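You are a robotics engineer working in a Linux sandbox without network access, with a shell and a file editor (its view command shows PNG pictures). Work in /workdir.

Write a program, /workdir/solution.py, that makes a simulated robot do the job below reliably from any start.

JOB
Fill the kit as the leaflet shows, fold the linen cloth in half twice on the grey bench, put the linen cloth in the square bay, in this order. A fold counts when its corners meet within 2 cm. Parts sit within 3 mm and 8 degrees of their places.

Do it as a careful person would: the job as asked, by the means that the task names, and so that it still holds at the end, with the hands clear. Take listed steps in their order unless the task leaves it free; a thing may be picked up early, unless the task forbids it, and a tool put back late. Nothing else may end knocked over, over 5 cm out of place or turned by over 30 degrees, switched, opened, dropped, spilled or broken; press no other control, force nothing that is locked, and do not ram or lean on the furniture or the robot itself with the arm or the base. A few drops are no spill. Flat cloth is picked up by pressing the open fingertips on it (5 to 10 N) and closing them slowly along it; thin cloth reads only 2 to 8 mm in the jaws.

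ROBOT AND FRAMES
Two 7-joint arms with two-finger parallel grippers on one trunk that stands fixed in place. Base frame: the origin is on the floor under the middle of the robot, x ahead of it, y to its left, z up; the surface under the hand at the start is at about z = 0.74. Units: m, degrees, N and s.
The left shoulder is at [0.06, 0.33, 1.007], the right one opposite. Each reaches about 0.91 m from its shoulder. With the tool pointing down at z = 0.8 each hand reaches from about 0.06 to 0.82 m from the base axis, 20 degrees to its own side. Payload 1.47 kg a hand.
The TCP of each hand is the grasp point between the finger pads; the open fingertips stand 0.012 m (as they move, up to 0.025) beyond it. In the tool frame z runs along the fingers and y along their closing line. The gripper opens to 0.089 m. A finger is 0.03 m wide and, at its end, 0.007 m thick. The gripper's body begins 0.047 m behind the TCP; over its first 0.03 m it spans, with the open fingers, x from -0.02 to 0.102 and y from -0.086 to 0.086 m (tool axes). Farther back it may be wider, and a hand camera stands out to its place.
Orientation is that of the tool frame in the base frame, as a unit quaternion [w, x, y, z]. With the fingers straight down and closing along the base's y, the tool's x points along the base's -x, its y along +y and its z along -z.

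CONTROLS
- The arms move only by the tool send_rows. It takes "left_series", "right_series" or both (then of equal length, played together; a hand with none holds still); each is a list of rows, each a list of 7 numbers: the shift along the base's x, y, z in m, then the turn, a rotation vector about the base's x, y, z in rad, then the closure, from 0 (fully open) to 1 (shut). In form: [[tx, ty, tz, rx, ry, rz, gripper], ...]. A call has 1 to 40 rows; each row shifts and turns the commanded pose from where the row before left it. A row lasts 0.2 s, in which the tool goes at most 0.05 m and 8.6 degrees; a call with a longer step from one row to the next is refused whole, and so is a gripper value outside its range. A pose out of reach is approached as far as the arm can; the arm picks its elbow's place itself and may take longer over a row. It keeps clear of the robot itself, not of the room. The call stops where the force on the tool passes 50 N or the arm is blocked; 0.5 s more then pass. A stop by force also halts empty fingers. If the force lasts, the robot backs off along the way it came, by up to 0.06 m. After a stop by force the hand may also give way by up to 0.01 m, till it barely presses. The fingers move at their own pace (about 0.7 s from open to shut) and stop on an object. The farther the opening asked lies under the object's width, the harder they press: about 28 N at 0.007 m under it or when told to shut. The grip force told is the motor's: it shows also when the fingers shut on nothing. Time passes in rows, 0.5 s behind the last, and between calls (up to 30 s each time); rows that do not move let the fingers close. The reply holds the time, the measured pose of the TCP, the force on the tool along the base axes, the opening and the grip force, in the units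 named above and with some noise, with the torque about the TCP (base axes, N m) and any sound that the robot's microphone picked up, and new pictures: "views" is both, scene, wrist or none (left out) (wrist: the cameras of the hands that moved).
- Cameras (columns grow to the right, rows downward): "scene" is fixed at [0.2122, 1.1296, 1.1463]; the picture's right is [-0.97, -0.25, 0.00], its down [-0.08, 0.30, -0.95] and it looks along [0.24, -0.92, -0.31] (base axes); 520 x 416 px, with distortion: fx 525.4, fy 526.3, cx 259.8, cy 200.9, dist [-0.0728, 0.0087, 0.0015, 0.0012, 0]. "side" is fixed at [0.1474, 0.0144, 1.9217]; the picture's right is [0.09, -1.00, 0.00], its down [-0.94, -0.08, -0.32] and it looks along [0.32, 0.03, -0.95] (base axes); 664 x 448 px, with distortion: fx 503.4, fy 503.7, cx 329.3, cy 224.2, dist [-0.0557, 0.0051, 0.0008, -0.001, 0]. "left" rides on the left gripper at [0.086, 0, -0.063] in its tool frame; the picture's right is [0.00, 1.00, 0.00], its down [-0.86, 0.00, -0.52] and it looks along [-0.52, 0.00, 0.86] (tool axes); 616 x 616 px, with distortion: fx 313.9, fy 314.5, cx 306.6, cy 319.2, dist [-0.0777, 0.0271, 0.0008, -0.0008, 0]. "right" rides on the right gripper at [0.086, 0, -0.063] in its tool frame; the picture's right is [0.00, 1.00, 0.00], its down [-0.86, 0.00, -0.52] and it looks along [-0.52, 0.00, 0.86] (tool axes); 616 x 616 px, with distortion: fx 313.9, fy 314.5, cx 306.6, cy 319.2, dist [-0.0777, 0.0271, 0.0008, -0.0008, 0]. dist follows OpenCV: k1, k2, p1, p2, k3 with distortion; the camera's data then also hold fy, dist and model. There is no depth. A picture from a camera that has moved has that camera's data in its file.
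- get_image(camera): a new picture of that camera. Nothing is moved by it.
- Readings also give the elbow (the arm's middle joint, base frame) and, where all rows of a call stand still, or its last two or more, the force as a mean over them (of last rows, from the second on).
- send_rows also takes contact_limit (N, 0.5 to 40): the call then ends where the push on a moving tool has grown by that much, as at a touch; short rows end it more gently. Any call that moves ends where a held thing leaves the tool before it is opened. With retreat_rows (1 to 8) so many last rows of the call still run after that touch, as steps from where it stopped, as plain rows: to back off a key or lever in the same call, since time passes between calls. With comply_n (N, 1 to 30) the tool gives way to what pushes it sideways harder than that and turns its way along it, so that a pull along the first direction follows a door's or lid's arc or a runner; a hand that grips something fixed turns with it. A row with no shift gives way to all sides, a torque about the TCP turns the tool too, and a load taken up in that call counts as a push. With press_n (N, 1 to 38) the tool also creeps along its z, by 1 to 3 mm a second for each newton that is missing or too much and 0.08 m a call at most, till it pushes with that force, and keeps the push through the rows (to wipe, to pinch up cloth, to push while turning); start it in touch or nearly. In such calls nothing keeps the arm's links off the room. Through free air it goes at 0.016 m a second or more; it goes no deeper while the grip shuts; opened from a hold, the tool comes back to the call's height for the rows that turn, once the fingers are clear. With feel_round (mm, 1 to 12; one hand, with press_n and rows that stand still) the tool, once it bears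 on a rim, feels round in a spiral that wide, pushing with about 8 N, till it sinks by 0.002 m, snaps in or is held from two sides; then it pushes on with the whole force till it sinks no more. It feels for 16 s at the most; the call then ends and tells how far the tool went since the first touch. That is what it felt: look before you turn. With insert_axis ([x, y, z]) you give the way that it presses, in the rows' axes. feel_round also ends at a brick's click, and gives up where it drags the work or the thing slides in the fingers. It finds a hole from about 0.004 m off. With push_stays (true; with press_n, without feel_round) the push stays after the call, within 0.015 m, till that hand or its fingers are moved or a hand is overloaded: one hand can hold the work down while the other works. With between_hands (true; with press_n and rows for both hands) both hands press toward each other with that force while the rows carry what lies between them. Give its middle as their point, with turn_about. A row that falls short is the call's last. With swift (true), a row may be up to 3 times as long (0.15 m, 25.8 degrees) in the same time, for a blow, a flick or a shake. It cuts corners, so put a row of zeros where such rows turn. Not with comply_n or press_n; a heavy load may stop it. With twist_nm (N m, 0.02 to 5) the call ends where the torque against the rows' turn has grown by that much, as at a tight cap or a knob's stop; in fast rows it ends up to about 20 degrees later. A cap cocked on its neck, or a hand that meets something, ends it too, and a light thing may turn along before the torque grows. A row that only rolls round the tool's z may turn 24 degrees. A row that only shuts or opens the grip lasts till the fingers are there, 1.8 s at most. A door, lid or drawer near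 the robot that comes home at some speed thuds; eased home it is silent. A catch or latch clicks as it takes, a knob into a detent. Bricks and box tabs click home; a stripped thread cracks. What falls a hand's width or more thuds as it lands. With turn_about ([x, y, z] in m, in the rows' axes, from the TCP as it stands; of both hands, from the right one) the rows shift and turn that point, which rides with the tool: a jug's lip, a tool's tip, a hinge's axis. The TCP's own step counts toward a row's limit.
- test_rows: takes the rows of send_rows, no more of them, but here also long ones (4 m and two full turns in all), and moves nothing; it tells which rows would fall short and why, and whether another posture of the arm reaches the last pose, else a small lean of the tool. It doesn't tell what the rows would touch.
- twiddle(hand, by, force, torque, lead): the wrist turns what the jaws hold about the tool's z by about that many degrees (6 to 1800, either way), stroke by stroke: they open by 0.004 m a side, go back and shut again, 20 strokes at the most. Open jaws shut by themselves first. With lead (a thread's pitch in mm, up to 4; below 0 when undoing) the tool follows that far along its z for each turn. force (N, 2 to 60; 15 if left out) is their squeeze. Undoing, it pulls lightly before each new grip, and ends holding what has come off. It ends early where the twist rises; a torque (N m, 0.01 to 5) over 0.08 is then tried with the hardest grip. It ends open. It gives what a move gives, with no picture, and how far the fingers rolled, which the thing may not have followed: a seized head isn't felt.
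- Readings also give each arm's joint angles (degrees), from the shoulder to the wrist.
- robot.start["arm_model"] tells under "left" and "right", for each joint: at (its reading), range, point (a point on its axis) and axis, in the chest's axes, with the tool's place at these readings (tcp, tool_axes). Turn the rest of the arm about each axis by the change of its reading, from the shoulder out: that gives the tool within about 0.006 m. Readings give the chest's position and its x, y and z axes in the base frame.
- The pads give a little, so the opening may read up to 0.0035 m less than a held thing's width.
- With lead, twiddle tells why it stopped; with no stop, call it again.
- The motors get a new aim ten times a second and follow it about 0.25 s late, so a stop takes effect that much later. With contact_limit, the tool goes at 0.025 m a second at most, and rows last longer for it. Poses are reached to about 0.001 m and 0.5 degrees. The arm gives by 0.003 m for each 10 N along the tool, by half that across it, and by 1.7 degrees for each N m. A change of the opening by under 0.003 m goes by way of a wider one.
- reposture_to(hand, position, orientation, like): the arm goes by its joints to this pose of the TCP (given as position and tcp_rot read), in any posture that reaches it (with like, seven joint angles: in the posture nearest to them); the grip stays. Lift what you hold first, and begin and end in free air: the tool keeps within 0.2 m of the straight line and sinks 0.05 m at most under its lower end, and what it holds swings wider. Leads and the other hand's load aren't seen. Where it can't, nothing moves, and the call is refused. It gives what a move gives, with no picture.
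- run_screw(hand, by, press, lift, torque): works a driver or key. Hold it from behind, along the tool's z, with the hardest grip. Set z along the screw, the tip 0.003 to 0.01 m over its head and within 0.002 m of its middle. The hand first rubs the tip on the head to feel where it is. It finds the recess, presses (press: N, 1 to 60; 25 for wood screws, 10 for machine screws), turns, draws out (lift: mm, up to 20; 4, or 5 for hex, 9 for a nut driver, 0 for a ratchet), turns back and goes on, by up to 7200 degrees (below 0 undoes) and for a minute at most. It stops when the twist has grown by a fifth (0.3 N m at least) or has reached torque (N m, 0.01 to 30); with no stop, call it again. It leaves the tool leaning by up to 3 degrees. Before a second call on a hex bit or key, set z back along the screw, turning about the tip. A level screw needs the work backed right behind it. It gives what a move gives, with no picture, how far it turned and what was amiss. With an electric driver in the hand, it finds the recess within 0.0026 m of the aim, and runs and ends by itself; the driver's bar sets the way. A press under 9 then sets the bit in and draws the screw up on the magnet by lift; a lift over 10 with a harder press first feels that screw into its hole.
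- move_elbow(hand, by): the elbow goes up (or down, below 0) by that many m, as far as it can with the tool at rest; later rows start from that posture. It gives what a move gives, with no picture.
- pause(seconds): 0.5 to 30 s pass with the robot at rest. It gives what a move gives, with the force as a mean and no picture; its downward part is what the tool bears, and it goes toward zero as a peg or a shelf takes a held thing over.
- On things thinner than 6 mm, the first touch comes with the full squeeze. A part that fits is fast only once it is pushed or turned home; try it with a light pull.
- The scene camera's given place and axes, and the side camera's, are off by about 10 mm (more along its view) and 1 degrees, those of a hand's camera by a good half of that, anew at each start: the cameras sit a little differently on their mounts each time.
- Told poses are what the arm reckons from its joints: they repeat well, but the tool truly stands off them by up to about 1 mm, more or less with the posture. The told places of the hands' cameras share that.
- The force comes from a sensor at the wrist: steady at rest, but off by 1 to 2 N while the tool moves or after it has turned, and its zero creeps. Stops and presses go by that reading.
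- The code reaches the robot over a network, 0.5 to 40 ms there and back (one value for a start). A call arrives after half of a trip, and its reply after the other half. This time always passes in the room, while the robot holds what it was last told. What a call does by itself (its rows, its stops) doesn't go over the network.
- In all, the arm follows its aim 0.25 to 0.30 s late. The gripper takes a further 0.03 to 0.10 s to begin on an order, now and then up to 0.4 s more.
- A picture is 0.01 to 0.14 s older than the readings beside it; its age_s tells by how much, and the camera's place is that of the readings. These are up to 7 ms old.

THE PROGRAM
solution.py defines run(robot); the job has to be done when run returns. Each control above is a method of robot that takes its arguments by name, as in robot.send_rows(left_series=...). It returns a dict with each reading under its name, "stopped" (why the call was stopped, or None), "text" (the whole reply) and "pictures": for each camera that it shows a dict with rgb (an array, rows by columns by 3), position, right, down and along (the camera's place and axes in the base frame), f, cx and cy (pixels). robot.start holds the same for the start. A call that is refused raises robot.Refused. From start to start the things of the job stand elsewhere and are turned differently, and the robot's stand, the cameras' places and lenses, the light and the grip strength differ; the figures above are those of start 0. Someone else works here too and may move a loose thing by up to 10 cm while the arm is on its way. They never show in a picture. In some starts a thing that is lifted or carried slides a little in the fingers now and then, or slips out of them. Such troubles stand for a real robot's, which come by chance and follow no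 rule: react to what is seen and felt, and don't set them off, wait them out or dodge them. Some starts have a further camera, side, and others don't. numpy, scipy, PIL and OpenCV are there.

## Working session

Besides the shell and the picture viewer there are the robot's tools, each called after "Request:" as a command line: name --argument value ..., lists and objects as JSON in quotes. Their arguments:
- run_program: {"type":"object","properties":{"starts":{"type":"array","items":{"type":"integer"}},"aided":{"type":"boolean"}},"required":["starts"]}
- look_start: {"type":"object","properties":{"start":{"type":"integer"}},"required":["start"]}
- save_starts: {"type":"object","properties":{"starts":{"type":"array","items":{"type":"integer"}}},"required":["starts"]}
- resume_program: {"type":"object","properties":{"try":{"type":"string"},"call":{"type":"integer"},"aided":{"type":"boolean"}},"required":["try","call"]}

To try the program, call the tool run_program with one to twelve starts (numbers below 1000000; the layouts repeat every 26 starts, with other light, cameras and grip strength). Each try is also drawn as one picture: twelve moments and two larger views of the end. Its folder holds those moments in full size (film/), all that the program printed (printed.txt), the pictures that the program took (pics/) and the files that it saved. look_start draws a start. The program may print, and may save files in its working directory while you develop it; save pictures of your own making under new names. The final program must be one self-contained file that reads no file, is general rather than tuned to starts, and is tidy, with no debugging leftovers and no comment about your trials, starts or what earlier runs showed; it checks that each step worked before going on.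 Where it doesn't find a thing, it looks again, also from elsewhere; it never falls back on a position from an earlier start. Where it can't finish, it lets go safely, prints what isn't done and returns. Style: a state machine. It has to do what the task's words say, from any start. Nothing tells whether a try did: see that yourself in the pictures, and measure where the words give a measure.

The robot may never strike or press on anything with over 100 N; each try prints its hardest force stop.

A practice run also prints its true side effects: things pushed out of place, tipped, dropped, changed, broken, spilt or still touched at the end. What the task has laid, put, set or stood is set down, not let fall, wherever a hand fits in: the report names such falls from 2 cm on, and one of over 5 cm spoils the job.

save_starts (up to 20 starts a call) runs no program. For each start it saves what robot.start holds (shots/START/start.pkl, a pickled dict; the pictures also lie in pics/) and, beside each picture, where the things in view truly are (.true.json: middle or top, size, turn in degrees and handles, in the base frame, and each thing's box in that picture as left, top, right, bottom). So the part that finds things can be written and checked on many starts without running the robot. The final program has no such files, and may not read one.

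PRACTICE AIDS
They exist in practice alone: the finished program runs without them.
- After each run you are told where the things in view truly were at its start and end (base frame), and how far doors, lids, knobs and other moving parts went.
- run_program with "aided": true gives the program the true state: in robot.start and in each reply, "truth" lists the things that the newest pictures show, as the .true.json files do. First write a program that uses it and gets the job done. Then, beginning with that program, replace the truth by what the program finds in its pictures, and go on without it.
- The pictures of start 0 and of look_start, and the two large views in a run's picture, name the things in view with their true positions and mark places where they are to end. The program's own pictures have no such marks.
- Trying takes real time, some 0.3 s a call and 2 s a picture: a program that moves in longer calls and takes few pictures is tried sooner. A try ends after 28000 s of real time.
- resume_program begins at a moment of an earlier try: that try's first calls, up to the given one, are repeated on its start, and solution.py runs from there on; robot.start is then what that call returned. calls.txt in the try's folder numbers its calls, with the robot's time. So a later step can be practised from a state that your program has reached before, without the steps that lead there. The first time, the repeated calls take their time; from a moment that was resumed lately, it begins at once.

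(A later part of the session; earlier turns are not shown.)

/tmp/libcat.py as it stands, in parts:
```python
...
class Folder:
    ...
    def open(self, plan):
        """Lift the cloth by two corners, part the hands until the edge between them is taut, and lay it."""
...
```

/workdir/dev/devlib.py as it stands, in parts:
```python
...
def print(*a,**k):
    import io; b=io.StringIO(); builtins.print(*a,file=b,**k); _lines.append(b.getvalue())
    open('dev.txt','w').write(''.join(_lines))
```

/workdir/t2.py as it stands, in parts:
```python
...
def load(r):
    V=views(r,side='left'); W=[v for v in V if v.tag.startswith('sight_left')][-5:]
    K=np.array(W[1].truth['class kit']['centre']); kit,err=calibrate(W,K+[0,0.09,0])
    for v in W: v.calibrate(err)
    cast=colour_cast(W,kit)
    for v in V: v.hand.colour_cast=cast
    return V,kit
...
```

```bash
cd /workdir; tail -40 runs/120_start43/dev.txt; echo; tail -20 runs/120_start72/dev.txt; cat src/g_filler.py src/f_plan.py
```

```text
399 pick_part mixing beaker
  ! 407.6 ['left hand out of reach, approached as far as the arm can: row 29 (row 29: joint 1 at its end (1 is at the shoulder); short by 0.003 m and 6.0 degrees)']
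PICK_PART: a pose was out of reach
408 recover_part mixing beaker
  ! 409.1 ['left hand out of reach, approached as far as the arm can: row 2 (row 2: joint 1 at its end (1 is at the shoulder); short by 0.008 m and 0.0 degrees)']
RECOVER_PART: a pose was out of reach
409 recover_part mixing beaker
  ! 410.1 ['left hand out of reach, approached as far as the arm can: row 2 (row 2: joint 1 at its end (1 is at the shoulder); short by 0.011 m and 0.0 degrees)']
RECOVER_PART: a pose was out of reach
410 recover_part mixing beaker
  ! 411.0 ['left hand out of reach, approached as far as the arm can: row 2 (row 2: joint 1 at its end (1 is at the shoulder); short by 0.013 m and 0.0 degrees)']
RECOVER_PART: a pose was out of reach
411 recover_part mixing beaker
411 inspect_part mixing beaker
422 pick_part mixing beaker
  ! 430.5 ['left hand out of reach, approached as far as the arm can: row 29 (row 29: joint 1 at its end (1 is at the shoulder); short by 0.003 m and 7.0 degrees)']
PICK_PART: a pose was out of reach
430 recover_part mixing beaker
  ! 431.5 ['left hand out of reach, approached as far as the arm can: row 2 (row 2: joint 1 at its end (1 is at the shoulder); short by 0.008 m and 0.0 degrees)']
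RECOVER_PART: a pose was out of reach
432 recover_part mixing beaker
  ! 432.5 ['left hand out of reach, approached as far as the arm can: row 2 (row 2: joint 1 at its end (1 is at the shoulder); short by 0.011 m and 0.0 degrees)']
RECOVER_PART: a pose was out of reach
432 recover_part mixing beaker
  ! 433.4 ['left hand out of reach, approached as far as the arm can: row 2 (row 2: joint 1 at its end (1 is at the shoulder); short by 0.013 m and 0.0 degrees)']
RECOVER_PART: a pose was out of reach
433 recover_part mixing beaker
433 inspect_part mixing beaker
444 pick_part mixing beaker
  ! 449.4 ['left hand out of reach, approached as far as the arm can: row 10 (row 10: joint 1 at its end (1 is at the shoulder); short by 0.004 m and 6.0 degrees)']
PICK_PART: a pose was out of reach
449 recover_part mixing beaker
  ! 450.6 ['left hand out of reach, approached as far as the arm can: row 3 (row 3: joint 1 at its end (1 is at the shoulder); short by 0.011 m and 0.0 degrees)']
RECOVER_PART: a pose was out of reach
451 recover_part mixing beaker
  ! 451.5 ['left hand out of reach, approached as far as the arm can: row 2 (row 2: joint 1 at its end (1 is at the shoulder); short by 0.013 m and 0.0 degrees)']
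RECOVER_PART: a pose was out of reach
452 give_up mixing beaker
Not done: the mixing beaker in its pocket, the first fold, the second fold, the cloth in the bay
END 452 elbow-wall 

  ! 201.9 ['the left tool went since the first touch: [-0.0018, 0.0004, -0.0103]']
206 inspect_part purple gel jar
216 pick_part purple gel jar
  ! 245.4 ['the left tool went since the first touch: [-0.0018, 0.0004, -0.0108]']
250 pick_part green gel jar
  ! 269.7 ['stopped in row 1 (left hand): the held thing left the tool; the commanded pose is now the measured one']
PUT_PART: stopped in row 1 (left hand): the held thing left the tool; the commanded pose is now the measured one
270 recover_part green gel jar
271 search_parts green gel jar
287 inspect_part green gel jar
300 pick_part green gel jar
326 pick_part beige gel jar
  ! 367.1 ['the left tool went since the first touch: [-0.0003, 0.0009, 0.0001]']
372 pick_part pink gel jar
396 pick_part ring mould
  ! 422.7 ['the left tool went since the first touch: [-0.0011, 0.0012, -0.0113]']
427 pick_part mixing beaker
454 check_kit
  KIT True xy 1.5 z 0.5 tilt 0
END 481 elbow-wall 214
# --------------------------------------------------------------------------
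# Filling the kit
# --------------------------------------------------------------------------

SEARCH_AREAS = ((0.02, 0.33), (0.07, 0.42), (-0.04, 0.36), (0.0, 0.1), (0.02, 0.25), (0.0, -0.05))


def standing(part, foot):
    return Placement(part, foot + UP * part.shape.height / 2, UP)


class Filler:
    """The steps by which one hand brings a part into its pocket."""

    def __init__(self, hand, scene):
        self.hand, self.scene, self.kit = hand, scene, scene.kit
        self.grip, self.target, self.shunned = None, None, []
        self.seated, self.lost_at = set(), None
        self.areas = itertools.cycle(SEARCH_AREAS)

    def seat(self, part):
        return standing(part, self.kit.at(*part.pocket, SEAT_Z))

    def parking(self, part):
        """A free place in the bay, where a part can stand to be gripped anew."""
        others = self.scene.obstacles(without=part)
        feet = [self.kit.at(*(vec(BAY_MIDDLE) + shift), FLOOR_Z) for shift in itertools.product((0, -0.04, 0.04), repeat=2)]
        return standing(part, max(feet, key=lambda foot: min(0.07, norm(others - foot).min())))

    def lose(self, part, place):
        self.scene.placements.pop(part, None)
        self.lost_at = place

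    def go(self, goal):
        self.hand.move(*self.scene.route(self.hand, goal, self.grip))

    def look_from(self, ways):
        views = []
        for way in ways:
            way.closure = 0.0
            self.go(way)
            views.append(self.hand.look())
        return views

    def survey(self):
        """Look over an area from three sides and note where the missing parts are."""
        around = self.kit.at(*next(self.areas), BOARD_Z) if self.lost_at is None else vec(self.lost_at[:2], BOARD_Z)
        self.lost_at, known = None, self.scene.placements
        views = self.look_from(self.scene.viewpoints(self.hand, around, 0.33, 3))
        for least in (SURE_SCORE, SEEN_SCORE):
            for part in LEAFLET:
                placement = None if part in known else find_part(part, views, self.kit, around, 0.24, known.values())
                if placement and placement.score > least:
                    known[part] = placement

    def check_seat(self, part, views):
        """Measure a part that should sit in its pocket, and note whether it does."""
        seat = self.seat(part)
        freedom = (np.eye(3), np.eye(3)) if len(views) > 1 else (np.eye(3)[:2], [])
        seen = right_way_round(refine(replace(seat, part=part.sunk), views, *freedom), views)
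        self.seated.discard(part)
        if seen.score > STILL_THERE_SCORE and norm(seen.middle - seat.middle) < 0.004 and seen.tilt < 7.0:
            self.seated.add(part)
            self.scene.placements[part] = seat
        return part in self.seated

    def inspect(self, part):
        """Measure a part from close by; it is forgotten if it is no longer there."""
        known = self.scene.placements
        views = self.look_from(self.scene.viewpoints(self.hand, known[part].middle, 0.17, 2, part))
        before = known.pop(part)
        if not self.check_seat(part, views):
            placement = find_part(part, views, self.kit, before.middle, 0.05, known.values(), [replace(before, part=part)])
            if placement is None:
                self.lose(part, before.middle)
                raise Trouble(f"the {part.name} is not where it was")
            known[part] = placement

    def check_neighbours(self, view, part):
        """Raise if a loose part that is in plain view no longer shows at its place."""
        for other in list(self.scene.placements.values()):
            rest = [p for p in self.scene.placements.values() if p is not other]
            sight = unit(view.place - other.middle)
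            covered = any((p.middle - other.middle) @ sight > 0 and
                          norm(np.cross(p.skin() - other.middle, sight)).min() < 0.02 for p in rest)
            in_view = outline(other.part.shape, other.middle, other.axis, view)[2].mean() > 0.85
            if other.part != part and in_view and not covered and other.part not in self.seated:
                if refine(other, [view], np.eye(3)[:2], [], (6, 4, 3)).score < 0.7 * STILL_THERE_SCORE:
                    self.lose(other.part, other.middle)
                    raise Trouble(f"the {other.part.name} has moved")

    def pick(self, part):
        hand, source, width = self.hand, self.scene.placements[part], 2 * part.shape.radius
        targets = [(0.0, self.seat(part))]
        if norm(source.middle - self.parking(part).middle) > 0.03 or source.tilt > 8.0:
            targets.append((4.0, self.parking(part)))
        grip, position, frame, opening, self.target = self.scene.plan_move(hand, source, targets, self.shunned)
        self.go(Way(position + APPROACH * UP, frame, closure_for(opening + 0.02)))
        view = hand.look()
        seen = refine(source, [view], np.eye(3)[:2], [], (6, 4, 3, 2))
        if seen.score < STILL_THERE_SCORE or norm(seen.middle - source.middle) > 0.004:
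            self.shunned.append(frame)
            raise Trouble(f"the {part.name} has moved")
        self.check_neighbours(view, part)
        self.shunned.append(frame)
        position = position + seen.middle - source.middle
        hand.move(Way(position + APPROACH * UP, closure=closure_for(opening), rows=2))
        if hand.move(Way(position, step=0.01), contact_limit=6.0):
            raise Trouble(f"the fingers met something beside the {part.name}")
        hand.move(Way(closure=closure_for(width - 0.003), rows=3), Way(closure=1.0))
        if not width - 0.006 < hand.opening < width + 0.003:
            hand.move(Way(closure=closure_for(opening), rows=3))
            raise Trouble(f"the fingers missed the {part.name}")
        self.grip, self.shunned = grip, []
        del self.scene.placements[part]
        hand.move(Way(position + 0.01 * UP, rows=2), Way(position + 0.04 * UP, rows=2))
        self.check_hold()

    def holds(self):
        return self.grip is not None and self.hand.opening > 0.5 * self.grip.part.shape.radius

    def check_hold(self):
        if not self.holds():
            raise Trouble(f"the {self.grip.part.name} slipped out")

    def hover(self):
        """Carry the held part over its target and measure the pockets anew; gives the pose in which it sits there."""
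        hand, part = self.hand, self.grip.part
        _, position, frame, _ = self.scene.best_approach(hand, self.grip, self.target, [2 * part.shape.radius + RELEASE_GAP])
        if position is None:
            raise Trouble(f"no way to set the {part.name} down")
        self.go(Way(position + (APPROACH - 0.005) * UP, frame))
        self.check_hold()
        view = hand.look()
        hidden = [self.grip.held(view.tool_position, view.tool_frame), *self.scene.placements.values()]
        return position + pocket_shift(view, [p for p in LEAFLET if p not in self.seated], self.kit, [p.skin() for p in hidden]), frame

    def put(self):
        """Set the held part down at its target; on a pocket's rim it feels round for the way in."""
        def is_down():
            return hand.position[2] < position[2] + 0.005

        hand, part = self.hand, self.grip.part
        into_pocket = np.allclose(self.target.middle, self.seat(part).middle)
        position, frame = self.hover()
        hand.move(Way(vec(position[:2], hand.position[2]), frame), Way(position + 0.02 * UP, step=0.015), Way())
        touched = hand.move(Way(position - 0.01 * UP, step=0.0025), contact_limit=4.0)
        for feeling in ({}, {"feel_round": 4.0}):
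            if into_pocket and not is_down():
                hand.move(Way(rows=6), press_n=8.0, insert_axis=[0.0, 0.0, -1.0], **feeling)
        self.check_hold()
        if not touched or (into_pocket and not is_down()):
            raise Trouble(f"the {part.name} did not come down to its place")
        self.let_go()
        if into_pocket and not self.check_seat(part, [hand.look()]):
            raise Trouble(f"the {part.name} does not show in its pocket")

    def let_go(self):
        hand, part = self.hand, self.grip.part
        hand.move(Way(closure=closure_for(2 * part.shape.radius + RELEASE_GAP)), Way(rows=2))
        self.scene.placements[part], self.grip = self.target, None
        hand.move(Way(hand.position + 0.02 * UP, step=0.01), Way(hand.position + APPROACH * UP, step=0.025),
                  Way(closure=0.2, rows=2))

    def set_down(self):
        """Stand the held part in the bay or, failing that, on whatever is below it."""
        self.target = self.parking(self.grip.part)
        with suppress(Trouble):
            self.put()
        if self.grip:
            with suppress(Trouble):
                self.hand.move(Way(vec(self.hand.position[:2], BENCH_Z), step=0.005), contact_limit=4.0)
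            self.let_go()

    def rise(self):
        """Lift the hand straight out of whatever it is in."""
        if self.hand.position[2] < RIM_Z + 0.11:
            self.hand.move(Way(self.hand.position + 0.05 * UP, step=0.015))

    def check_kit(self):
        views = self.look_from(self.scene.viewpoints(self.hand, self.kit.at(0.0, 0.09, RIM_Z), 0.24, 3))
        return all([self.check_seat(part, views) for part in LEAFLET])


# --------------------------------------------------------------------------
# Planning grips and routes
# --------------------------------------------------------------------------

APPROACH = 0.07
BERTH = 0.012
RELEASE_GAP = 0.008
PEDESTAL_RADIUS = 0.075


@dataclass
class Grip:
    """How a part sits in the fingers: its middle and its axis in the tool frame."""
    part: Part
    middle: np.ndarray
    axis: np.ndarray

    @classmethod
    def of(cls, placement, position, frame):
        return cls(placement.part, (placement.middle - position) @ frame, placement.axis @ frame)

    def held(self, position, frame):
        return Placement(self.part, position + frame @ self.middle, frame @ self.axis)

    def tool_pose(self, placement, closing):
        """The pose of the tool that holds a placement, with the fingers closing along a direction."""
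        def basis(side, axis):
            side = unit(side - (side @ axis) * axis)
            return np.column_stack([np.cross(side, axis), side, axis])

        frame = basis(closing, placement.axis) @ basis(vec(0, 1, 0), self.axis).T
        return placement.middle - frame @ self.middle, frame


def possible_grips(part):
    """Grips with what speaks against each, the best first."""
    shape, grips = part.shape, []
    for (rank, (height, depth)), cant, aside in itertools.product(
            enumerate(shape.holds), (0, 15, -15, 30, -30, 45, -45, 58, -58), (0.0, 0.008, -0.008)):
        if cant or not aside:
            axis = vec(np.sin(np.radians(cant)), 0.0, -np.cos(np.radians(cant)))
            point = vec(aside, 0.0, tip_beyond(2 * shape.radius) - depth / 1000.0)
            middle = point + (shape.height / 2 - height / 1000.0) * axis
            grips.append((abs(cant) / 15.0 + 0.4 * rank + 60.0 * abs(aside), Grip(part, middle, axis)))
    return sorted(grips, key=lambda grip: grip[0])


class Scene:
    """What stands on the bench, as far as it is known, and how to get past it."""

    def __init__(self, rig, kit):
        self.kit, self.placements = kit, {}
        sheet = [kit.at(np.interp(z, (BOARD_Z, LEAFLET_TOP), LEAFLET_X) + back, y, z)
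                 for y in np.linspace(*LEAFLET_Y, 22) for z in np.linspace(BOARD_Z, LEAFLET_TOP, 18)
                 for back in (-0.005, 0.015)]
        pedestals = [vec(hand.shoulder[:2], z) + PEDESTAL_RADIUS * circle(16)
                     for hand in (rig.left, rig.right) for z in np.arange(0.75, 1.08, 0.025)]
        wall = [kit.at(x, BENCH_END - 0.005, z) for x in np.arange(-0.3, 0.5, 0.025) for z in np.arange(0.75, 1.4, 0.025)]
        self.fixtures = np.vstack([sheet, *pedestals, wall])

    def obstacles(self, without=None):
        return np.vstack([self.fixtures, *(p.skin() for p in self.placements.values() if p.part != without)])

    def gaps(self, position, frame, opening, obstacles):
        """The gripper's distance from the obstacles' points, and from the ground."""
        boxes = gripper_boxes(opening)
        local = (obstacles - position) @ frame
        local = local[np.all(abs(local - (0.02, 0.0, -0.1)) < (0.12, 0.13, 0.17), 1)][:, None]
        outside = norm(np.maximum(np.maximum(boxes[:, 0] - local, local - boxes[:, 1]), 0.0))
        points = gripper_points(position, frame, opening)
        return outside.min(initial=0.03), np.min(points[:, 2] - self.kit.surface(points, 0.002))

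    def best_approach(self, hand, grip, placement, openings, shunned=()):
        """Cost, tool pose and opening of the best way to stand with a grip at a placement."""
        level = unit(np.cross(UP, placement.axis)) if placement.tilt > 5.0 else heading(0.0)
        obstacles, best = self.obstacles(without=placement.part), (np.inf, None, None, None)
        for spin in range(0, 360, 180 if placement.tilt > 70.0 else 15):
            position, frame = grip.tool_pose(placement, turn(placement.axis, spin) @ level)
            reach = min(hand.reach_margin(position + lift * UP, frame) for lift in (0.0, APPROACH))
            roll, lean = abs(hand.roll(position, frame)), angle_between(frame[:, 2], -UP)
            if reach < 0.003 or roll > 150.0 or lean > 62.0:
                continue
            effort = (roll / 150.0) ** 4 + 0.3 * roll / 150.0 + 2.0 * ramp(reach, 0.04, 0.0) + lean / 60.0
            effort += sum(3.0 for other in shunned if norm(to_rotvec(frame @ other.T)) < 0.6)
            for narrower, opening in enumerate(openings):
                if effort < best[0]:
                    gaps = np.array([self.gaps(position + lift * UP, frame, opening, obstacles)
                                     for lift in (0.0, 0.015, 0.03)]).min(0)
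                    cost = effort + 0.6 * narrower + 4.0 * ramp(gaps[0], 0.012, 0.0) ** 2
                    if gaps[0] > 0.001 and gaps[1] > 0.001 and cost < best[0]:
                        best = cost, position, frame, opening
        return best

    def plan_move(self, hand, source, targets, shunned):
        """The grip, the tool's pose and opening at the source, and the target of the best move.

        Targets come with what speaks against each."""
        width, best = 2 * source.part.shape.radius, (np.inf,)
        for drawback, grip in possible_grips(source.part):
            if drawback > best[0] - 0.5:
                break
            cost, *pick = self.best_approach(hand, grip, source, (width + 0.018, width + 0.009), shunned)
            for objection, target in targets:
                if drawback + cost + objection < best[0]:
                    total = drawback + cost + objection + self.best_approach(hand, grip, target, [width + RELEASE_GAP])[0]
                    best = min(best, (total, grip, *pick, target), key=lambda plan: plan[0])
        if best[0] == np.inf:
            raise Trouble(f"no way to grip the {source.part.name}")
        return best[1:]

    def is_free(self, hand, position, frame, opening, obstacles, grip=None):
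        """Whether a pose is in reach, and the hand with what it holds well clear of everything."""
        if hand.reach_margin(position, frame) < 0.0 or min(self.gaps(position, frame, opening, obstacles)) < BERTH:
            return False
        if grip is None:
            return True
        points = grip.held(position, frame).skin()[::3]
        near = obstacles[norm(obstacles - position) < 0.12]
        return min(np.min(points[:, 2] - self.kit.surface(points, 0.01)),
                   norm(near[:, None] - points).min(initial=1.0)) > BERTH

    def route(self, hand, goal, grip=None):
        """Waypoints that lead up, across and down to the goal, as low as is safe."""
        obstacles = self.obstacles(without=grip and grip.part)
        halfway = (hand.position + goal.position) / 2
        detour = halfway + 0.12 * heading(bearing(halfway - hand.shoulder))
        for lift, vias in itertools.product(np.arange(0.0, 0.2, 0.015), ([], [detour])):
            z = max(hand.position[2], goal.position[2]) + lift
            ways = [Way(vec(hand.position[:2], z)), Way(), *(Way(vec(via[:2], z), step=0.03) for via in vias),
                    Way(vec(goal.position[:2], z), goal.frame, goal.closure, step=0.03), Way()]
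            legs = hand.legs(ways)
            if all(self.is_free(hand, position, frame, hand.opening if grip else FULL_OPENING * (1.0 - row[6]),
                                obstacles, grip) for row, position, frame in hand.rows(legs)[legs[0][2]:]):
                return [*ways, goal]
        raise Trouble("no free route")

    def viewpoints(self, hand, target, distance, count, without=None):
        """Free poses from which the camera sees a place along well different lines."""
        obstacles, others, options = self.obstacles(), self.obstacles(without), []
        ends = self.placements[without].axis * (1, 1, 0) if without and without.shape is BEAKER else np.zeros(3)
        for yaw, slant, farther in itertools.product(range(0, 360, 20), (31, 18, 44), (0.0, 0.035, 0.07)):
            way = viewpoint(target, distance + farther, yaw, slant)
            if hand.can_take(way.position, way.frame, 0.02) and self.is_free(hand, way.position, way.frame, FULL_OPENING, obstacles):
                sight = unit(way.position + way.frame @ CAMERA_PLACE - target)
                ahead = others[(others - target) @ sight > 0.01] - target
                hidden = ramp(norm(np.cross(ahead, sight)).min(initial=1.0), 0.03, 0.0)
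                cost = abs(slant - 31) / 26 + farther / 0.07 + (hand.roll(way.position, way.frame) / 130) ** 2 + 2 * hidden
                options.append((cost - 5.0 * abs(sight @ ends), sight, way))
        if not options:
            raise Trouble("no free place to look from")
        chosen = []
        for _ in range(count):
            chosen.append(min(options, key=lambda option: option[0] + sum(
                5.0 * ramp(angle_between(option[1], other[1]), 45.0, 0.0) for other in chosen)))
        ways = sorted((way for _, _, way in chosen), key=lambda way: hand.roll(way.position, way.frame))
        return ways if hand.roll(hand.position, hand.frame) < np.mean([hand.roll(w.position, w.frame) for w in ways]) else ways[::-1]
```

```bash
cd /workdir; W=170 ./st 120 | awk '/^==/{s=$2} s~/66|69/' | grep -v -e '^   c[0-9]' -e '   try' -e '   span' | tail -32; grep -n -B3 -A3 "joint 1" runs/120_start43/dev.txt | head -20;  head -60 runs/120_start43/dev.txt | cut -c1-150; cat > /tmp/j.py <<'E'
import pickle,numpy as np
L=pickle.load(open('/workdir/runs/120_start43/log.pkl','rb'))
for e in L[-40:]:
    s=e['state']; print(round(s['t']),e['tag'],s['left_joint angles'],s['left_position'],s['left_elbow'])
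print(L[0]['state']['arm_model']['left'])
E
python3 /tmp/j.py; grep -c . runs/120_start43/calls.txt; tail -50 runs/120_start43/calls.txt | cut -c1-160
```

```text
   bite 2.0 at -26,-170 dir -88 len 250
  a0.26 139x142 f0.96 PACKET S14 b -4,-5,5,3 s 3,-1,0,-1 z 0,1,3,11
276 smooth_cloth
  a0.26 140x141 f0.97 PACKET S13 b -4,-5,5,4 s 3,-1,0,-1 z 0,1,2,10
311 stow_cloth
   grip 9.6 F8 S13 b -4,-5,5,5 s 3,-1,0,-1 z 0,1,2,9 at -78,-342 top 29
   in 9.6 F1 S9 b -1,-3,2,1 s 2,-1,0,0 z 0,1,2,9 at -62,-63 top 32
   free 55.1 F-0 S11 b -1,-4,2,1 s 2,-1,0,-1 z 0,1,2,10 at -58,-65 top 26
   slid14 4.3 F0 S11 b 0,-3,3,2 s 2,-1,0,-1 z 0,1,2,10 at -57,-79 top 25
   slid7 4.3 F0 S11 b -1,-3,2,2 s 2,-1,1,-1 z 0,1,2,10 at -56,-85 top 25
   slid7 4.3 F-0 S12 b 0,-1,0,0 s 2,-2,1,-1 z 0,1,1,12 at -56,-88 top 25
  bay True 156,135 -76,-95 80,40 FINAL S12 b 0,-1,0,0 s 2,-2,1,-1 z 1,2,2,13 at -56,-88
END 387 elbow-wall 220
== 120_start69
VARIANT 69 (72, 18)
SIGHT_RIGHT: the kit does not show
  a0.22 218x111 f0.67
42 open_cloth
  a0.95 269x273 f0.95 gap 22 at 156,-482 1230 skew -18 true -20 z 10,0,0,13
131 flatten_cloth
  a0.96 275x273 f0.93 gap 12 at 126,-221 1230 skew -18 true -19 z 3,0,0,13
167 square_cloth
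  a0.95 267x275 f0.94 gap 20 at 142,-206 1230 skew 7 true 5 z 2,0,0,13
203 fold_once
  a0.43 140x238 f0.93 STRIP 01 al -2 bk 3 23 al -3 bk 1 z 2,3,35,32
281 fold_twice
   bite 1.9 at -25,-170 dir -88 len 247
  a0.26 142x139 f0.97 PACKET S11 b 0,-2,2,0 s 1,-3,1,0 z 2,2,4,12
319 smooth_cloth
  a0.28 142x154 f0.93 PACKET S21 b 2,1,5,-8 s -2,-6,-2,11 z 1,2,3,10
355 open_cloth
END 355 elbow-wall 180
14-319 pick_part ring mould
15-348 inspect_part mixing beaker
16-361 pick_part mixing beaker
17:  ! 365.1 ['left hand out of reach, approached as far as the arm can: row 10 (row 10: joint 1 at its end (1 is at the shoulder); short by 0.004 m and 6.0 degrees)']
18-PICK_PART: a pose was out of reach
19-365 recover_part mixing beaker
20:  ! 366.0 ['left hand out of reach, approached as far as the arm can: row 2 (row 2: joint 1 at its end (1 is at the shoulder); short by 0.009 m and 0.0 degrees)']
21-RECOVER_PART: a pose was out of reach
22-366 recover_part mixing beaker
23:  ! 367.0 ['left hand out of reach, approached as far as the arm can: row 2 (row 2: joint 1 at its end (1 is at the shoulder); short by 0.011 m and 0.0 degrees)']
24-RECOVER_PART: a pose was out of reach
25-367 recover_part mixing beaker
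26:  ! 368.0 ['left hand out of reach, approached as far as the arm can: row 2 (row 2: joint 1 at its end (1 is at the shoulder); short by 0.013 m and 0.0 degrees)']
27-RECOVER_PART: a pose was out of reach
28-368 recover_part mixing beaker
29:  ! 369.0 ['left hand out of reach, approached as far as the arm can: row 2 (row 2: joint 1 at its end (1 is at the shoulder); short by 0.013 m and 0.0 degrees)']
30-RECOVER_PART: a pose was out of reach
31-369 recover_part mixing beaker
32-369 inspect_part mixing beaker
33-380 pick_part mixing beaker
VARIANT 43 None
SIGHT_RIGHT: the kit does not show
49 search_parts yellow tint bottle
66 pick_part yellow tint bottle
99 pick_part small resin bottle
124 pick_part red tint bottle
  ! 152.3 ['the left tool went since the first touch: [-0.0021, 0.0013, -0.0106]']
157 pick_part blue gel jar
184 pick_part gloss bottle
208 pick_part purple gel jar
235 pick_part green gel jar
262 pick_part beige gel jar
290 pick_part pink gel jar
319 pick_part ring mould
348 inspect_part mixing beaker
361 pick_part mixing beaker
  ! 365.1 ['left hand out of reach, approached as far as the arm can: row 10 (row 10: joint 1 at its end (1 is at the shoulder); short by 0.004 m and 
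PICK_PART: a pose was out of reach
365 recover_part mixing beaker
  ! 366.0 ['left hand out of reach, approached as far as the arm can: row 2 (row 2: joint 1 at its end (1 is at the shoulder); short by 0.009 m and 0.
RECOVER_PART: a pose was out of reach
366 recover_part mixing beaker
  ! 367.0 ['left hand out of reach, approached as far as the arm can: row 2 (row 2: joint 1 at its end (1 is at the shoulder); short by 0.011 m and 0.
RECOVER_PART: a pose was out of reach
367 recover_part mixing beaker
  ! 368.0 ['left hand out of reach, approached as far as the arm can: row 2 (row 2: joint 1 at its end (1 is at the shoulder); short by 0.013 m and 0.
RECOVER_PART: a pose was out of reach
368 recover_part mixing beaker
  ! 369.0 ['left hand out of reach, approached as far as the arm can: row 2 (row 2: joint 1 at its end (1 is at the shoulder); short by 0.013 m and 0.
RECOVER_PART: a pose was out of reach
369 recover_part mixing beaker
369 inspect_part mixing beaker
380 pick_part mixing beaker
  ! 384.1 ['left hand out of reach, approached as far as the arm can: row 7 (row 7: joint 1 at its end (1 is at the shoulder); short by 0.002 m and 3.
PICK_PART: a pose was out of reach
384 recover_part mixing beaker
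  ! 385.0 ['left hand out of reach, approached as far as the arm can: row 2 (row 2: joint 1 at its end (1 is at the shoulder); short by 0.011 m and 0.
RECOVER_PART: a pose was out of reach
385 recover_part mixing beaker
  ! 386.0 ['left hand out of reach, approached as far as the arm can: row 2 (row 2: joint 1 at its end (1 is at the shoulder); short by 0.012 m and 0.
RECOVER_PART: a pose was out of reach
386 recover_part mixing beaker
  ! 387.0 ['left hand out of reach, approached as far as the arm can: row 2 (row 2: joint 1 at its end (1 is at the shoulder); short by 0.012 m and 0.
RECOVER_PART: a pose was out of reach
387 recover_part mixing beaker
  ! 388.0 ['left hand out of reach, approached as far as the arm can: row 2 (row 2: joint 1 at its end (1 is at the shoulder); short by 0.012 m and 0.
RECOVER_PART: a pose was out of reach
388 recover_part mixing beaker
388 inspect_part mixing beaker
399 pick_part mixing beaker
  ! 407.6 ['left hand out of reach, approached as far as the arm can: row 29 (row 29: joint 1 at its end (1 is at the shoulder); short by 0.003 m and 
PICK_PART: a pose was out of reach
408 recover_part mixing beaker
  ! 409.1 ['left hand out of reach, approached as far as the arm can: row 2 (row 2: joint 1 at its end (1 is at the shoulder); short by 0.008 m and 0.
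RECOVER_PART: a pose was out of reach
409 recover_part mixing beaker
  ! 410.1 ['left hand out of reach, approached as far as the arm can: row 2 (row 2: joint 1 at its end (1 is at the shoulder); short by 0.011 m and 0.
RECOVER_PART: a pose was out of reach
410 recover_part mixing beaker
  ! 411.0 ['left hand out of reach, approached as far as the arm can: row 2 (row 2: joint 1 at its end (1 is at the shoulder); short by 0.013 m and 0.
76 pick_part yellow tint bottle [-43.4, 13.5, 17.0, 120.5, -5.2, 46.7, 6.7] [0.501, 0.5542, 0.8552] [0.156, 0.3991, 1.2798]
90 put_part yellow tint bottle [-8.8, 35.7, 31.9, 89.1, -20.5, 61.2, 13.2] [0.6434, 0.1636, 0.8702] [0.269, 0.3341, 1.219]
99 put_part yellow tint bottle [-8.1, 34.8, 30.9, 89.3, -19.6, 61.1, 12.6] [0.6431, 0.1635, 0.8749] [0.2659, 0.3321, 1.2221]
103 pick_part small resin bottle [-25.4, 20.2, 26.0, 108.7, -10.8, 53.5, 5.7] [0.5974, 0.3468, 0.8765] [0.201, 0.372, 1.266]
115 put_part small resin bottle [-17.8, 33.1, 36.0, 93.1, -21.5, 60.9, -20.8] [0.6415, 0.2165, 0.879] [0.2562, 0.36, 1.2292]
124 put_part small resin bottle [-17.1, 32.5, 35.1, 92.6, -20.3, 61.5, -21.6] [0.6412, 0.2169, 0.8847] [0.254, 0.3579, 1.2311]
130 pick_part red tint bottle [-15.4, 43.6, 14.7, 71.7, -11.1, 66.0, 44.9] [0.7139, 0.3972, 0.8677] [0.294, 0.3809, 1.184]
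144 put_part red tint bottle [-23.9, 32.5, 36.5, 95.9, -22.0, 59.0, -40.0] [0.6412, 0.2694, 0.8694] [0.249, 0.38, 1.2312]
157 put_part red tint bottle [-24.8, 30.4, 36.1, 98.3, -20.4, 56.4, -40.9] [0.6402, 0.2733, 0.8747] [0.241, 0.379, 1.2379]
162 pick_part blue gel jar [-29.4, 13.8, 19.1, 118.8, -6.0, 48.3, 23.3] [0.5506, 0.4262, 0.8627] [0.1709, 0.3729, 1.2801]
174 put_part blue gel jar [-12.4, 26.0, 34.1, 104.8, -17.7, 54.7, 14.8] [0.5878, 0.1632, 0.866] [0.2298, 0.337, 1.2512]
184 put_part blue gel jar [-11.8, 25.0, 33.4, 104.9, -16.8, 54.9, 13.7] [0.5872, 0.163, 0.8712] [0.2262, 0.335, 1.2539]
188 pick_part gloss bottle [-28.0, 12.1, 26.4, 120.4, -7.0, 48.7, 2.3] [0.5518, 0.3516, 0.8701] [0.1661, 0.3601, 1.2839]
199 put_part gloss bottle [-15.0, 21.4, 29.8, 108.6, -13.0, 53.1, 20.7] [0.5874, 0.2172, 0.8724] [0.211, 0.343, 1.2629]
208 put_part gloss bottle [-15.9, 21.1, 30.9, 108.4, -13.0, 53.9, 20.7] [0.5869, 0.217, 0.878] [0.2089, 0.344, 1.2641]
213 pick_part purple gel jar [-12.7, 33.0, 14.9, 90.0, -9.3, 58.3, 64.9] [0.6668, 0.3392, 0.8631] [0.26, 0.361, 1.2249]
226 put_part purple gel jar [-27.5, 22.2, 37.3, 110.8, -17.0, 52.4, -26.5] [0.5878, 0.2709, 0.866] [0.2071, 0.3711, 1.2629]
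235 put_part purple gel jar [-28.6, 22.0, 38.6, 110.4, -17.0, 53.4, -26.8] [0.5871, 0.2702, 0.8709] [0.205, 0.3719, 1.263]
240 pick_part green gel jar [-49.5, 7.2, 16.5, 129.3, -2.7, 43.8, -1.7] [0.4418, 0.5795, 0.8513] [0.1269, 0.3858, 1.291]
253 put_part green gel jar [-21.0, 17.5, 42.6, 117.8, -15.0, 50.2, 15.0] [0.5334, 0.1631, 0.8662] [0.1891, 0.3418, 1.2748]
262 put_part green gel jar [-20.1, 16.3, 41.8, 117.8, -13.7, 50.6, 14.0] [0.5328, 0.1625, 0.8724] [0.1837, 0.3379, 1.277]
268 pick_part beige gel jar [-28.9, 47.0, 20.9, 73.2, -20.2, 47.8, 10.4] [0.7558, 0.5156, 0.862] [0.2861, 0.4331, 1.1709]
280 put_part beige gel jar [-50.1, 7.7, 61.0, 135.3, 3.4, 28.5, -37.8] [0.53, 0.2213, 0.8647] [0.1369, 0.3499, 1.294]
290 put_part beige gel jar [-53.9, 7.3, 64.8, 135.0, 4.2, 29.7, -38.7] [0.5296, 0.2208, 0.8702] [0.1331, 0.3502, 1.2949]
295 pick_part pink gel jar [-78.2, -14.9, 61.2, 143.1, 18.5, 45.6, 28.6] [0.4275, 0.4409, 0.8634] [0.0951, 0.2711, 1.2967]
309 put_part pink gel jar [-57.4, 22.4, 68.2, 122.7, -27.0, 52.0, -18.6] [0.5328, 0.2726, 0.8655] [0.1711, 0.4131, 1.27]
319 put_part pink gel jar [-57.6, 20.1, 68.1, 123.1, -24.2, 51.6, -20.6] [0.532, 0.2711, 0.8717] [0.1649, 0.4039, 1.2751]
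325 pick_part ring mould [-91.4, -6.1, 66.2, 138.8, 8.1, 44.0, -1.2] [0.4298, 0.5025, 0.8609] [0.1079, 0.3211, 1.3011]
338 put_part ring mould [-84.5, -18.7, 103.7, 128.8, 24.5, 49.6, -11.4] [0.4783, 0.1638, 0.8634] [0.1011, 0.22, 1.281]
348 put_part ring mould [-82.6, -19.1, 101.6, 128.4, 24.6, 50.7, -11.5] [0.4781, 0.1629, 0.8691] [0.0969, 0.219, 1.2799]
353 inspect_part mixing beaker [-165.9, -52.2, 118.1, 88.6, 53.2, 81.2, 21.8] [0.5739, 0.5737, 0.8364] [0.311, 0.315, 1.1668]
361 inspect_part mixing beaker [-153.7, -33.9, 130.9, 109.2, 16.7, 46.5, -108.7] [0.5741, 0.5329, 0.8359] [0.2499, 0.2801, 1.2309]
373 inspect_part mixing beaker [-137.4, -97.9, 75.9, 103.3, 86.1, 95.4, -140.8] [0.5743, 0.5342, 0.8374] [0.309, 0.1702, 0.9791]
380 inspect_part mixing beaker [-160.0, -85.4, 81.8, 86.5, 88.9, 110.9, 13.1] [0.5742, 0.575, 0.8367] [0.3521, 0.2791, 1.0382]
392 inspect_part mixing beaker [-160.2, -86.5, 80.7, 86.6, 90.2, 112.1, 13.6] [0.5748, 0.5744, 0.8372] [0.352, 0.2799, 1.0341]
399 inspect_part mixing beaker [-137.4, -97.4, 76.3, 102.9, 85.6, 95.2, -140.1] [0.5749, 0.5335, 0.8368] [0.3099, 0.1699, 0.982]
415 inspect_part mixing beaker [-159.7, -83.8, 83.4, 86.6, 87.2, 109.4, 13.6] [0.5747, 0.5736, 0.8365] [0.3511, 0.2782, 1.0441]
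422 inspect_part mixing beaker [-136.5, -94.3, 78.7, 103.1, 83.1, 92.2, -140.2] [0.5747, 0.5326, 0.8365] [0.3079, 0.166, 0.995]
437 inspect_part mixing beaker [-159.6, -83.0, 84.1, 86.7, 86.5, 108.8, 13.5] [0.5747, 0.5737, 0.8374] [0.3501, 0.2778, 1.048]
444 inspect_part mixing beaker [-136.5, -93.9, 78.9, 103.3, 82.9, 91.9, -140.3] [0.5743, 0.5332, 0.8372] [0.3078, 0.165, 0.997]
{'at': [-24.07, -11.91, 6.73, 123.69, 1.53, 68.15, 161.93], 'range': [[-175.0, 175.0], [-116.0, 118.0], [-175.0, 175.0], [-3.0, 181.0], [-175.0, 175.0], [-95.0, 178.0], [-175.0, 175.0]], 'point': [[0.06, 0.33, 0.0], [0.06, 0.33, 0.0], [0.0048, 0.3054, 0.2867], [0.0539, 0.3205, 0.2975], [0.3842, 0.4259, 0.2419], [0.3842, 0.4259, 0.2419], [0.4565, 0.4494, 0.1449]], 'axis': [[0.0, 0.0, -1.0], [-0.4078, 0.9131, 0.0], [0.1884, 0.0841, -0.9785], [-0.3002, 0.9536, 0.0242], [-0.8826, -0.2873, 0.3722], [-0.3098, 0.9508, -0.0005], [-0.0001, 0.0005, 1.0]], 'slides': [False, False, False, False, False, False, False], 'tcp': [0.4565, 0.4494, -0.0049], 'tool_axes': [[-1.0, 0.0005, -0.0001], [0.0005, 1.0, -0.0005], [0.0001, -0.0005, -1.0]]}
257
208 353.3 s pause
209 353.3 s get_image
210 359.6 s send_rows
211 360.6 s pause
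212 360.6 s get_image
213 365.1 s send_rows
214 366.0 s send_rows
215 367.0 s send_rows
216 368.0 s send_rows
217 369.0 s send_rows
218 372.1 s send_rows
219 373.1 s pause
220 373.2 s get_image
221 379.4 s send_rows
222 380.4 s pause
223 380.4 s get_image
224 384.1 s send_rows
225 385.0 s send_rows
226 386.0 s send_rows
227 387.0 s send_rows
228 388.0 s send_rows
229 390.7 s send_rows
230 391.7 s pause
231 391.7 s get_image
232 397.9 s send_rows
233 398.9 s pause
234 399.0 s get_image
235 407.6 s send_rows
236 409.1 s send_rows
237 410.1 s send_rows
238 411.0 s send_rows
239 413.6 s send_rows
240 414.6 s pause
241 414.6 s get_image
242 420.8 s send_rows
243 421.8 s pause
244 421.9 s get_image
245 430.5 s send_rows
246 431.5 s send_rows
247 432.5 s send_rows
248 433.4 s send_rows
249 436.0 s send_rows
250 437.0 s pause
251 437.0 s get_image
252 443.3 s send_rows
253 444.3 s pause
254 444.3 s get_image
255 449.4 s send_rows
256 450.6 s send_rows
257 451.5 s send_rows
```

```bash
cd /workdir; cat > /tmp/j.py <<'E'
import pickle,glob,numpy as np,re
from scipy.spatial.transform import Rotation as R
for r in sorted(glob.glob('/workdir/runs/11[89]_*')+glob.glob('/workdir/runs/120_*')):
    try: L=pickle.load(open(r+'/log.pkl','rb'))
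    except Exception: continue
    T=open(r+'/dev.txt').read().split('\n')
    P=[l[l.index('a0'):] for l in T if 'PACKET' in l][:2]
    for e in L:
        if e['tag']=='smooth_cloth':
            s=e['state']; w,x,y,z=s['right_tcp_rot']; M=R.from_quat([x,y,z,w]).as_matrix()
            print(r[-11:],np.round(s['right_position'],2),'lean %.0f'%np.degrees(np.arcsin(M[2,0])),'yaw %.0f'%np.degrees(np.arctan2(M[1,0],M[0,0])),' | '.join(re.sub(r'a0.\d+ |f0.\d+ PACKET ','',p) for p in P)); break
E
python3 /tmp/j.py; cat > /tmp/j2.py <<'E'
import pickle,glob,numpy as np
for r in sorted(glob.glob('/workdir/runs/113_*')+glob.glob('/workdir/runs/120_start72')):
    try: L=pickle.load(open(r+'/log.pkl','rb'))
    except Exception: continue
    print(r[-11:],' '.join('%d'%e['state']['left_joint angles'][2] for e in L if e['side']=='left' and 'cloth' not in e['tag']))
E
python3 /tmp/j2.py; grep -n "LEAFLET_" src/d_kit.py | head; grep -n "def tool_frame" -A12 src/*.py
```

```text
118_start27 [ 0.4  -0.27  0.85] lean -0 yaw 139 141x142 S14 b 3,0,3,-6 s 0,-4,1,3 z 2,3,6,13 | 141x145 S11 b 2,-1,3,-4 s -1,-4,1,5 z 0,2,4,7
118_start31 [ 0.4  -0.22  0.85] lean 0 yaw 135 139x140 S16 b -1,-2,2,2 s 1,1,-2,0 z 7,0,15,8 | 140x139 S13 b -1,-3,3,1 s 1,0,-1,0 z 4,0,11,5
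118_start42 [ 0.45 -0.42  0.84] lean 0 yaw 137 140x141 S13 b 0,-2,2,0 s -1,0,2,-2 z 0,1,2,13 | 141x141 S11 b -1,-2,2,2 s -1,-1,1,1 z 0,0,1,10
118_start46 [ 0.5  -0.32  0.85] lean 0 yaw 136 138x140 S15 b 2,-3,1,-1 s 2,0,0,-1 z 0,1,12,14 | 140x140 S11 b 2,-3,2,-1 s 1,-2,1,0 z 0,1,9,11
118_start48 [ 0.44 -0.46  0.85] lean 0 yaw 138 140x139 S12 b 0,0,2,-3 s 1,0,1,-2 z 1,2,3,12 | 141x139 S11 b 0,1,2,-3 s 1,-1,0,-1 z 0,1,2,10
118_start57 [ 0.39 -0.21  0.85] lean 0 yaw 134 141x140 S13 b 1,0,1,-3 s 0,-3,2,1 z 0,1,1,12 | 141x143 S12 b 1,0,1,-2 s -1,-3,2,2 z 0,1,2,11
118_start64 [ 0.39 -0.27  0.85] lean -0 yaw 137 141x141 S12 b 0,-1,2,-1 s 0,-3,3,-1 z 0,1,1,12 | 144x140 S11 b 0,0,1,-1 s -1,-3,3,1 z 0,1,1,11
118_start65 [ 0.44 -0.22  0.85] lean 0 yaw 136 142x141 S12 b -1,-1,3,0 s -1,-2,2,2 z 0,3,7,12 | 141x144 S12 b -2,-2,2,2 s -1,-3,2,3 z 0,1,4,10
118_start66 [ 0.4  -0.32  0.85] lean 0 yaw 139 141x142 S16 b -4,-4,5,2 s 5,0,-1,-4 z 0,1,2,12 | 142x142 S15 b -4,-4,6,3 s 5,0,-1,-3 z 0,1,1,11
118_start69 [ 0.5  -0.26  0.85] lean -0 yaw 137 139x142 S12 b 1,-1,1,-1 s 2,-1,-1,-1 z 0,1,2,11 | 139x144 S12 b 1,0,1,-2 s 1,-2,-1,3 z 0,1,2,11
118_start72 [ 0.5  -0.32  0.85] lean 0 yaw 139 141x139 S18 b 2,-3,2,-1 s 5,0,-2,-3 z 0,2,14,16 | 141x139 S13 b 1,-3,3,0 s 2,-1,-1,-1 z 0,2,9,12
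119_start27 [ 0.4  -0.27  0.85] lean -0 yaw 136 139x140 S32 b 4,4,-1,-7 s 5,4,-6,-2 z 5,1,31,18 | 140x141 S19 b 1,1,1,-2 s 1,0,-2,0 z 4,1,20,12
119_start31 [ 0.39 -0.21  0.84] lean -0 yaw 136 139x140 S10 b -1,1,2,-2 s 2,-2,1,-1 z 0,0,1,10 | 140x140 S9 b -1,1,2,-1 s 2,-2,1,-1 z 0,0,1,9
119_start38 [ 0.4  -0.26  0.84] lean -0 yaw 139 140x142 S13 b 0,-2,3,-1 s 2,-1,1,-3 z 2,2,3,14 | 141x141 S11 b -1,-2,2,0 s 2,-1,1,-1 z 0,1,2,11
119_start42 [ 0.43 -0.41  0.85] lean 0 yaw 136 139x140 S15 b -1,-1,3,-1 s 0,-1,2,-1 z 0,0,1,15 | 140x139 S11 b -2,-1,2,0 s 0,-1,2,0 z 0,0,1,11
119_start43 [ 0.5  -0.26  0.84] lean 0 yaw 137 141x141 S10 b -1,-1,2,0 s 2,-2,0,-1 z 0,1,2,10 | 142x154 S22 b 2,2,5,-9 s -2,-6,-3,11 z 0,1,1,9
119_start46 [ 0.49 -0.31  0.84] lean -0 yaw 135 142x139 S13 b 0,-2,2,1 s 1,-2,2,-1 z 1,1,8,14 | 142x147 S16 b -1,-3,2,2 s -3,-5,5,3 z 1,1,6,15
119_start57 [ 0.4  -0.22  0.84] lean 0 yaw 139 141x142 S25 b -1,-6,6,1 s 4,3,-6,-1 z 5,0,20,4 | 141x142 S18 b -1,-7,6,2 s 3,3,-4,-2 z 3,0,11,2
119_start64 [ 0.4  -0.27  0.84] lean -0 yaw 139 142x140 S15 b 0,-1,2,-2 s 0,-2,2,-1 z 1,2,3,16 | 142x139 S12 b 1,-1,2,-1 s 0,-2,2,1 z 0,1,2,12
119_start65 [ 0.45 -0.22  0.85] lean 0 yaw 142 140x142 S25 b -1,1,5,-5 s 2,0,3,-5 z 2,2,8,25 | 142x141 S10 b -2,-1,4,0 s 1,-2,0,1 z 2,2,7,12
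119_start66 [ 0.4  -0.32  0.85] lean -0 yaw 138 141x141 S15 b -2,-3,4,1 s 4,0,-2,-3 z 0,1,2,13 | 141x141 S13 b -3,-3,4,3 s 4,0,-2,-1 z 0,1,1,10
119_start69 [ 0.5  -0.27  0.85] lean -0 yaw 139 141x140 S11 b 0,0,1,0 s 1,-3,1,0 z 0,1,2,11 | 141x140 S11 b -1,0,0,0 s 1,-4,0,2 z 0,1,1,10
120_start27 [ 0.4  -0.27  0.85] lean -0 yaw 136 142x145 S13 b 0,-2,2,-1 s 0,-3,3,1 z 1,2,3,14 | 139x147 S12 b 0,-2,3,0 s -1,-3,3,2 z 0,1,3,12
120_start31 [ 0.4  -0.23  0.85] lean -0 yaw 137 140x141 S23 b -2,-7,6,2 s 0,3,-4,1 z 10,0,17,8 | 140x142 S18 b -2,-8,7,2 s 1,1,-2,0 z 5,0,10,4
120_start38 [ 0.4  -0.27  0.85] lean 0 yaw 137 140x142 S19 b -2,-3,8,-2 s 0,-1,2,-1 z 1,2,1,17 | 140x142 S11 b -2,-4,6,0 s 0,-2,1,1 z 0,1,0,9
120_start42 [ 0.45 -0.43  0.85] lean 0 yaw 139 140x144 S15 b -1,-2,3,1 s -1,-3,4,0 z 0,1,1,15 | 140x145 S12 b -1,-2,3,1 s 0,-3,3,1 z 0,1,1,12
120_start46 [ 0.5  -0.32  0.84] lean -0 yaw 140 141x141 S18 b -2,-6,5,3 s 5,2,-4,-3 z 0,1,14,15 | 141x141 S14 b -2,-6,5,3 s 3,0,-2,-1 z 1,1,9,11
120_start64 [ 0.4  -0.26  0.85] lean 0 yaw 139 140x142 S16 b -1,-2,3,0 s 1,-1,2,-3 z 0,1,1,15 | 140x142 S12 b -1,-3,4,1 s 1,-2,1,-1 z 0,1,1,12
120_start65 [ 0.45 -0.22  0.84] lean 0 yaw 137 140x143 S13 b -3,-3,5,2 s 0,-2,2,1 z 0,1,8,12 | 142x143 S13 b -3,-4,4,3 s -1,-3,2,1 z 0,1,4,10
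120_start66 [ 0.4  -0.32  0.84] lean -0 yaw 137 139x142 S14 b -4,-5,5,3 s 3,-1,0,-1 z 0,1,3,11 | 140x141 S13 b -4,-5,5,4 s 3,-1,0,-1 z 0,1,2,10
120_start69 [ 0.5  -0.26  0.84] lean -0 yaw 137 142x139 S11 b 0,-2,2,0 s 1,-3,1,0 z 2,2,4,12 | 142x154 S21 b 2,1,5,-8 s -2,-6,-2,11 z 1,2,3,10
113_start54 19 39 40 21 10 1 4 10 -3 19 19 3 14 14 -2 10 10 21 20 52 53 53 9 27 27 0 14 13 -6 -4 -31 46 42 11 32 31 11 3 12 35 35 35 52 50 28 35 34 58 46 25
113_start57 20 30 32 19 20 9 0 -8 5 19 22 12 21 21 7 17 17 4 24 0 29 29 6 18 17 5 15 15 -3 24 23 -5 17 16 9 11 10 -9 21 20 -2 12 11 21 20 13 19 17 10
113_start58 20 41 52 59 75 98 50 37 34 39 40 24 41 40 21 41 40 33 43 42 23 42 41 26 50 48 37 55 54 48 60 59 36 60 58 42 61 61 47 62 63 59 75 95
113_start61 20 41 45 57 66 80 89 57 45 51 56 56 75 60 59 45 61 61 105 132 131 119 125 124 118 132 130 125 124 123 96 127 125 106 125 124 109 125 124 125 110 106 110 133 145 21 42 66
113_start64 20 36 39 26 22 16 8 1 13 28 28 4 27 28 7 -12 -12 6 3 94 102 92 100 105 104 89 93 93 57 89 88 99 91 90 85 84 80 83 82 57 39 36 78 77 102 76 75 83 74 73 75 65 64 77 84 54 24 23 18
113_start65 20 29 35 25 26 15 2 -11 -16 -1 18 4 29 28 14 41 41 16 35 34 27 40 41 26 36 38 19 36 38 23 45 49 23 35 39 27 54 56 48 61 61 36 53 51 69 86 103 16 23 20
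113_start66 20 41 46 35 33 27 19 18 27 38 37 24 36 35 17 31 31 9 38 39 22 33 36 11 31 34 14 37 42 18 31 30 7 23 22 18 31 31 -1 18 37 37 39 41 43 40 29 32 32
113_start69 20 28 43 41 56 46 23 9 3 16 36 57 37 22 28 41 38 26 40 70 39 23 19 39 50 76 56 58 58 57 45 34 29 36 54 92 55 42 48 69 68 101 68 55 47 57 69 80 54 46 30 47 48 54 53 72 44 30 26 34 53 91 52 40 52 69 69 62 62 87 56 48 53 62 92 81 55 47 30 41 70 47 28 16 16 29 44 58 30 27 21 35 62 61 35 22 0 16 35 22 2 -12 -12 -1 9 23 6 5 -2 10 24
113_start72 20 30 45 49 68 71 40 25 26 23 48 94 43 25 23 39 67 42 24 24 38 66 41 25 22 36 66 42 25 22 37 65 41 23 20 38 64 41 24 21 35 64 41 22 23 36 65 40 24 21 35 64 39 23 9 39 41 44 25 42 36 37 36 44 42 33 45 44 23 38 37 24 37 35 38 56 36 39 38 49 60 60 43 66 67 66 70 69 57 68 68 51 78 79 108 131 144 18 37 58
113_start74 20 43 54 66 77 93 62 52 65 57 55 120 59 59 52 83 46 39 39 56 55 62 62 116 51 50 41 57 30 54 52 62 60 59 60 59 70 53 53 68 52 52 92 59 100 131 136 137 148 144 129 111 127 140 138 131 132 145 133 140 136 118 124 118 115 141 149 136 118 116 142 147 134 116 114 139 150 135 120 117 142 150 134 118 115 140 150 136 119 116 142 150 134 116 115 141 149 138 121 118 144 148 137 120
113_start75 20 42 43 24 14 4 7 12 9 33 36 22 28 27 36 35 38 36 21 21 12 17 16 -6 32 31 4 26 26 9 18 17 -1 -19 2 36 35 11 24 24 5 18 17 12 36 36 2 19 18 39 26 10 -3 10 21
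113_start76 19 38 50 51 68 64 45 33 21 39 39 23 42 40 38 41 41 23 43 43 34 42 42 43 49 51 33 58 59 51 33 59 58 57 42 53 55 42 42 60 45 57 56 23 42 57 132 132 143 75 86 77 102 109 109 134 138
120_start72 20 31 45 49 67 71 40 24 26 34 35 33 40 41 32 42 42 22 36 37 24 36 35 39 54 37 40 38 48 61 53 67 102 82 51 70 67 66 50 74 71 72 74 74 64 73 74 58 85 86 52 71 92
14:LEAFLET_X = (0.186, 0.339)
15:LEAFLET_Y = (-0.112, 0.308)
16:LEAFLET_TOP = 1.017
111:        under_leaflet = (x > LEAFLET_X[0]) & (y > LEAFLET_Y[0]) & (y < LEAFLET_Y[1])
src/a_base.py:79:def tool_frame(yaw, lean=0.0):
src/a_base.py-80-    """Fingers down with the camera toward -heading(yaw); lean tips them under the camera."""
src/a_base.py-81-    return turn(UP, yaw) @ turn([0, 1, 0], lean) @ TOOL_DOWN
src/a_base.py-82-
src/a_base.py-83-
src/a_base.py-84-def yaw_and_swing(frame):
src/a_base.py-85-    tip = swing(-UP, frame[:, 2])
src/a_base.py-86-    return bearing(-(from_rotvec(-tip) @ frame)[:, 0]), tip
src/a_base.py-87-
src/a_base.py-88-
```

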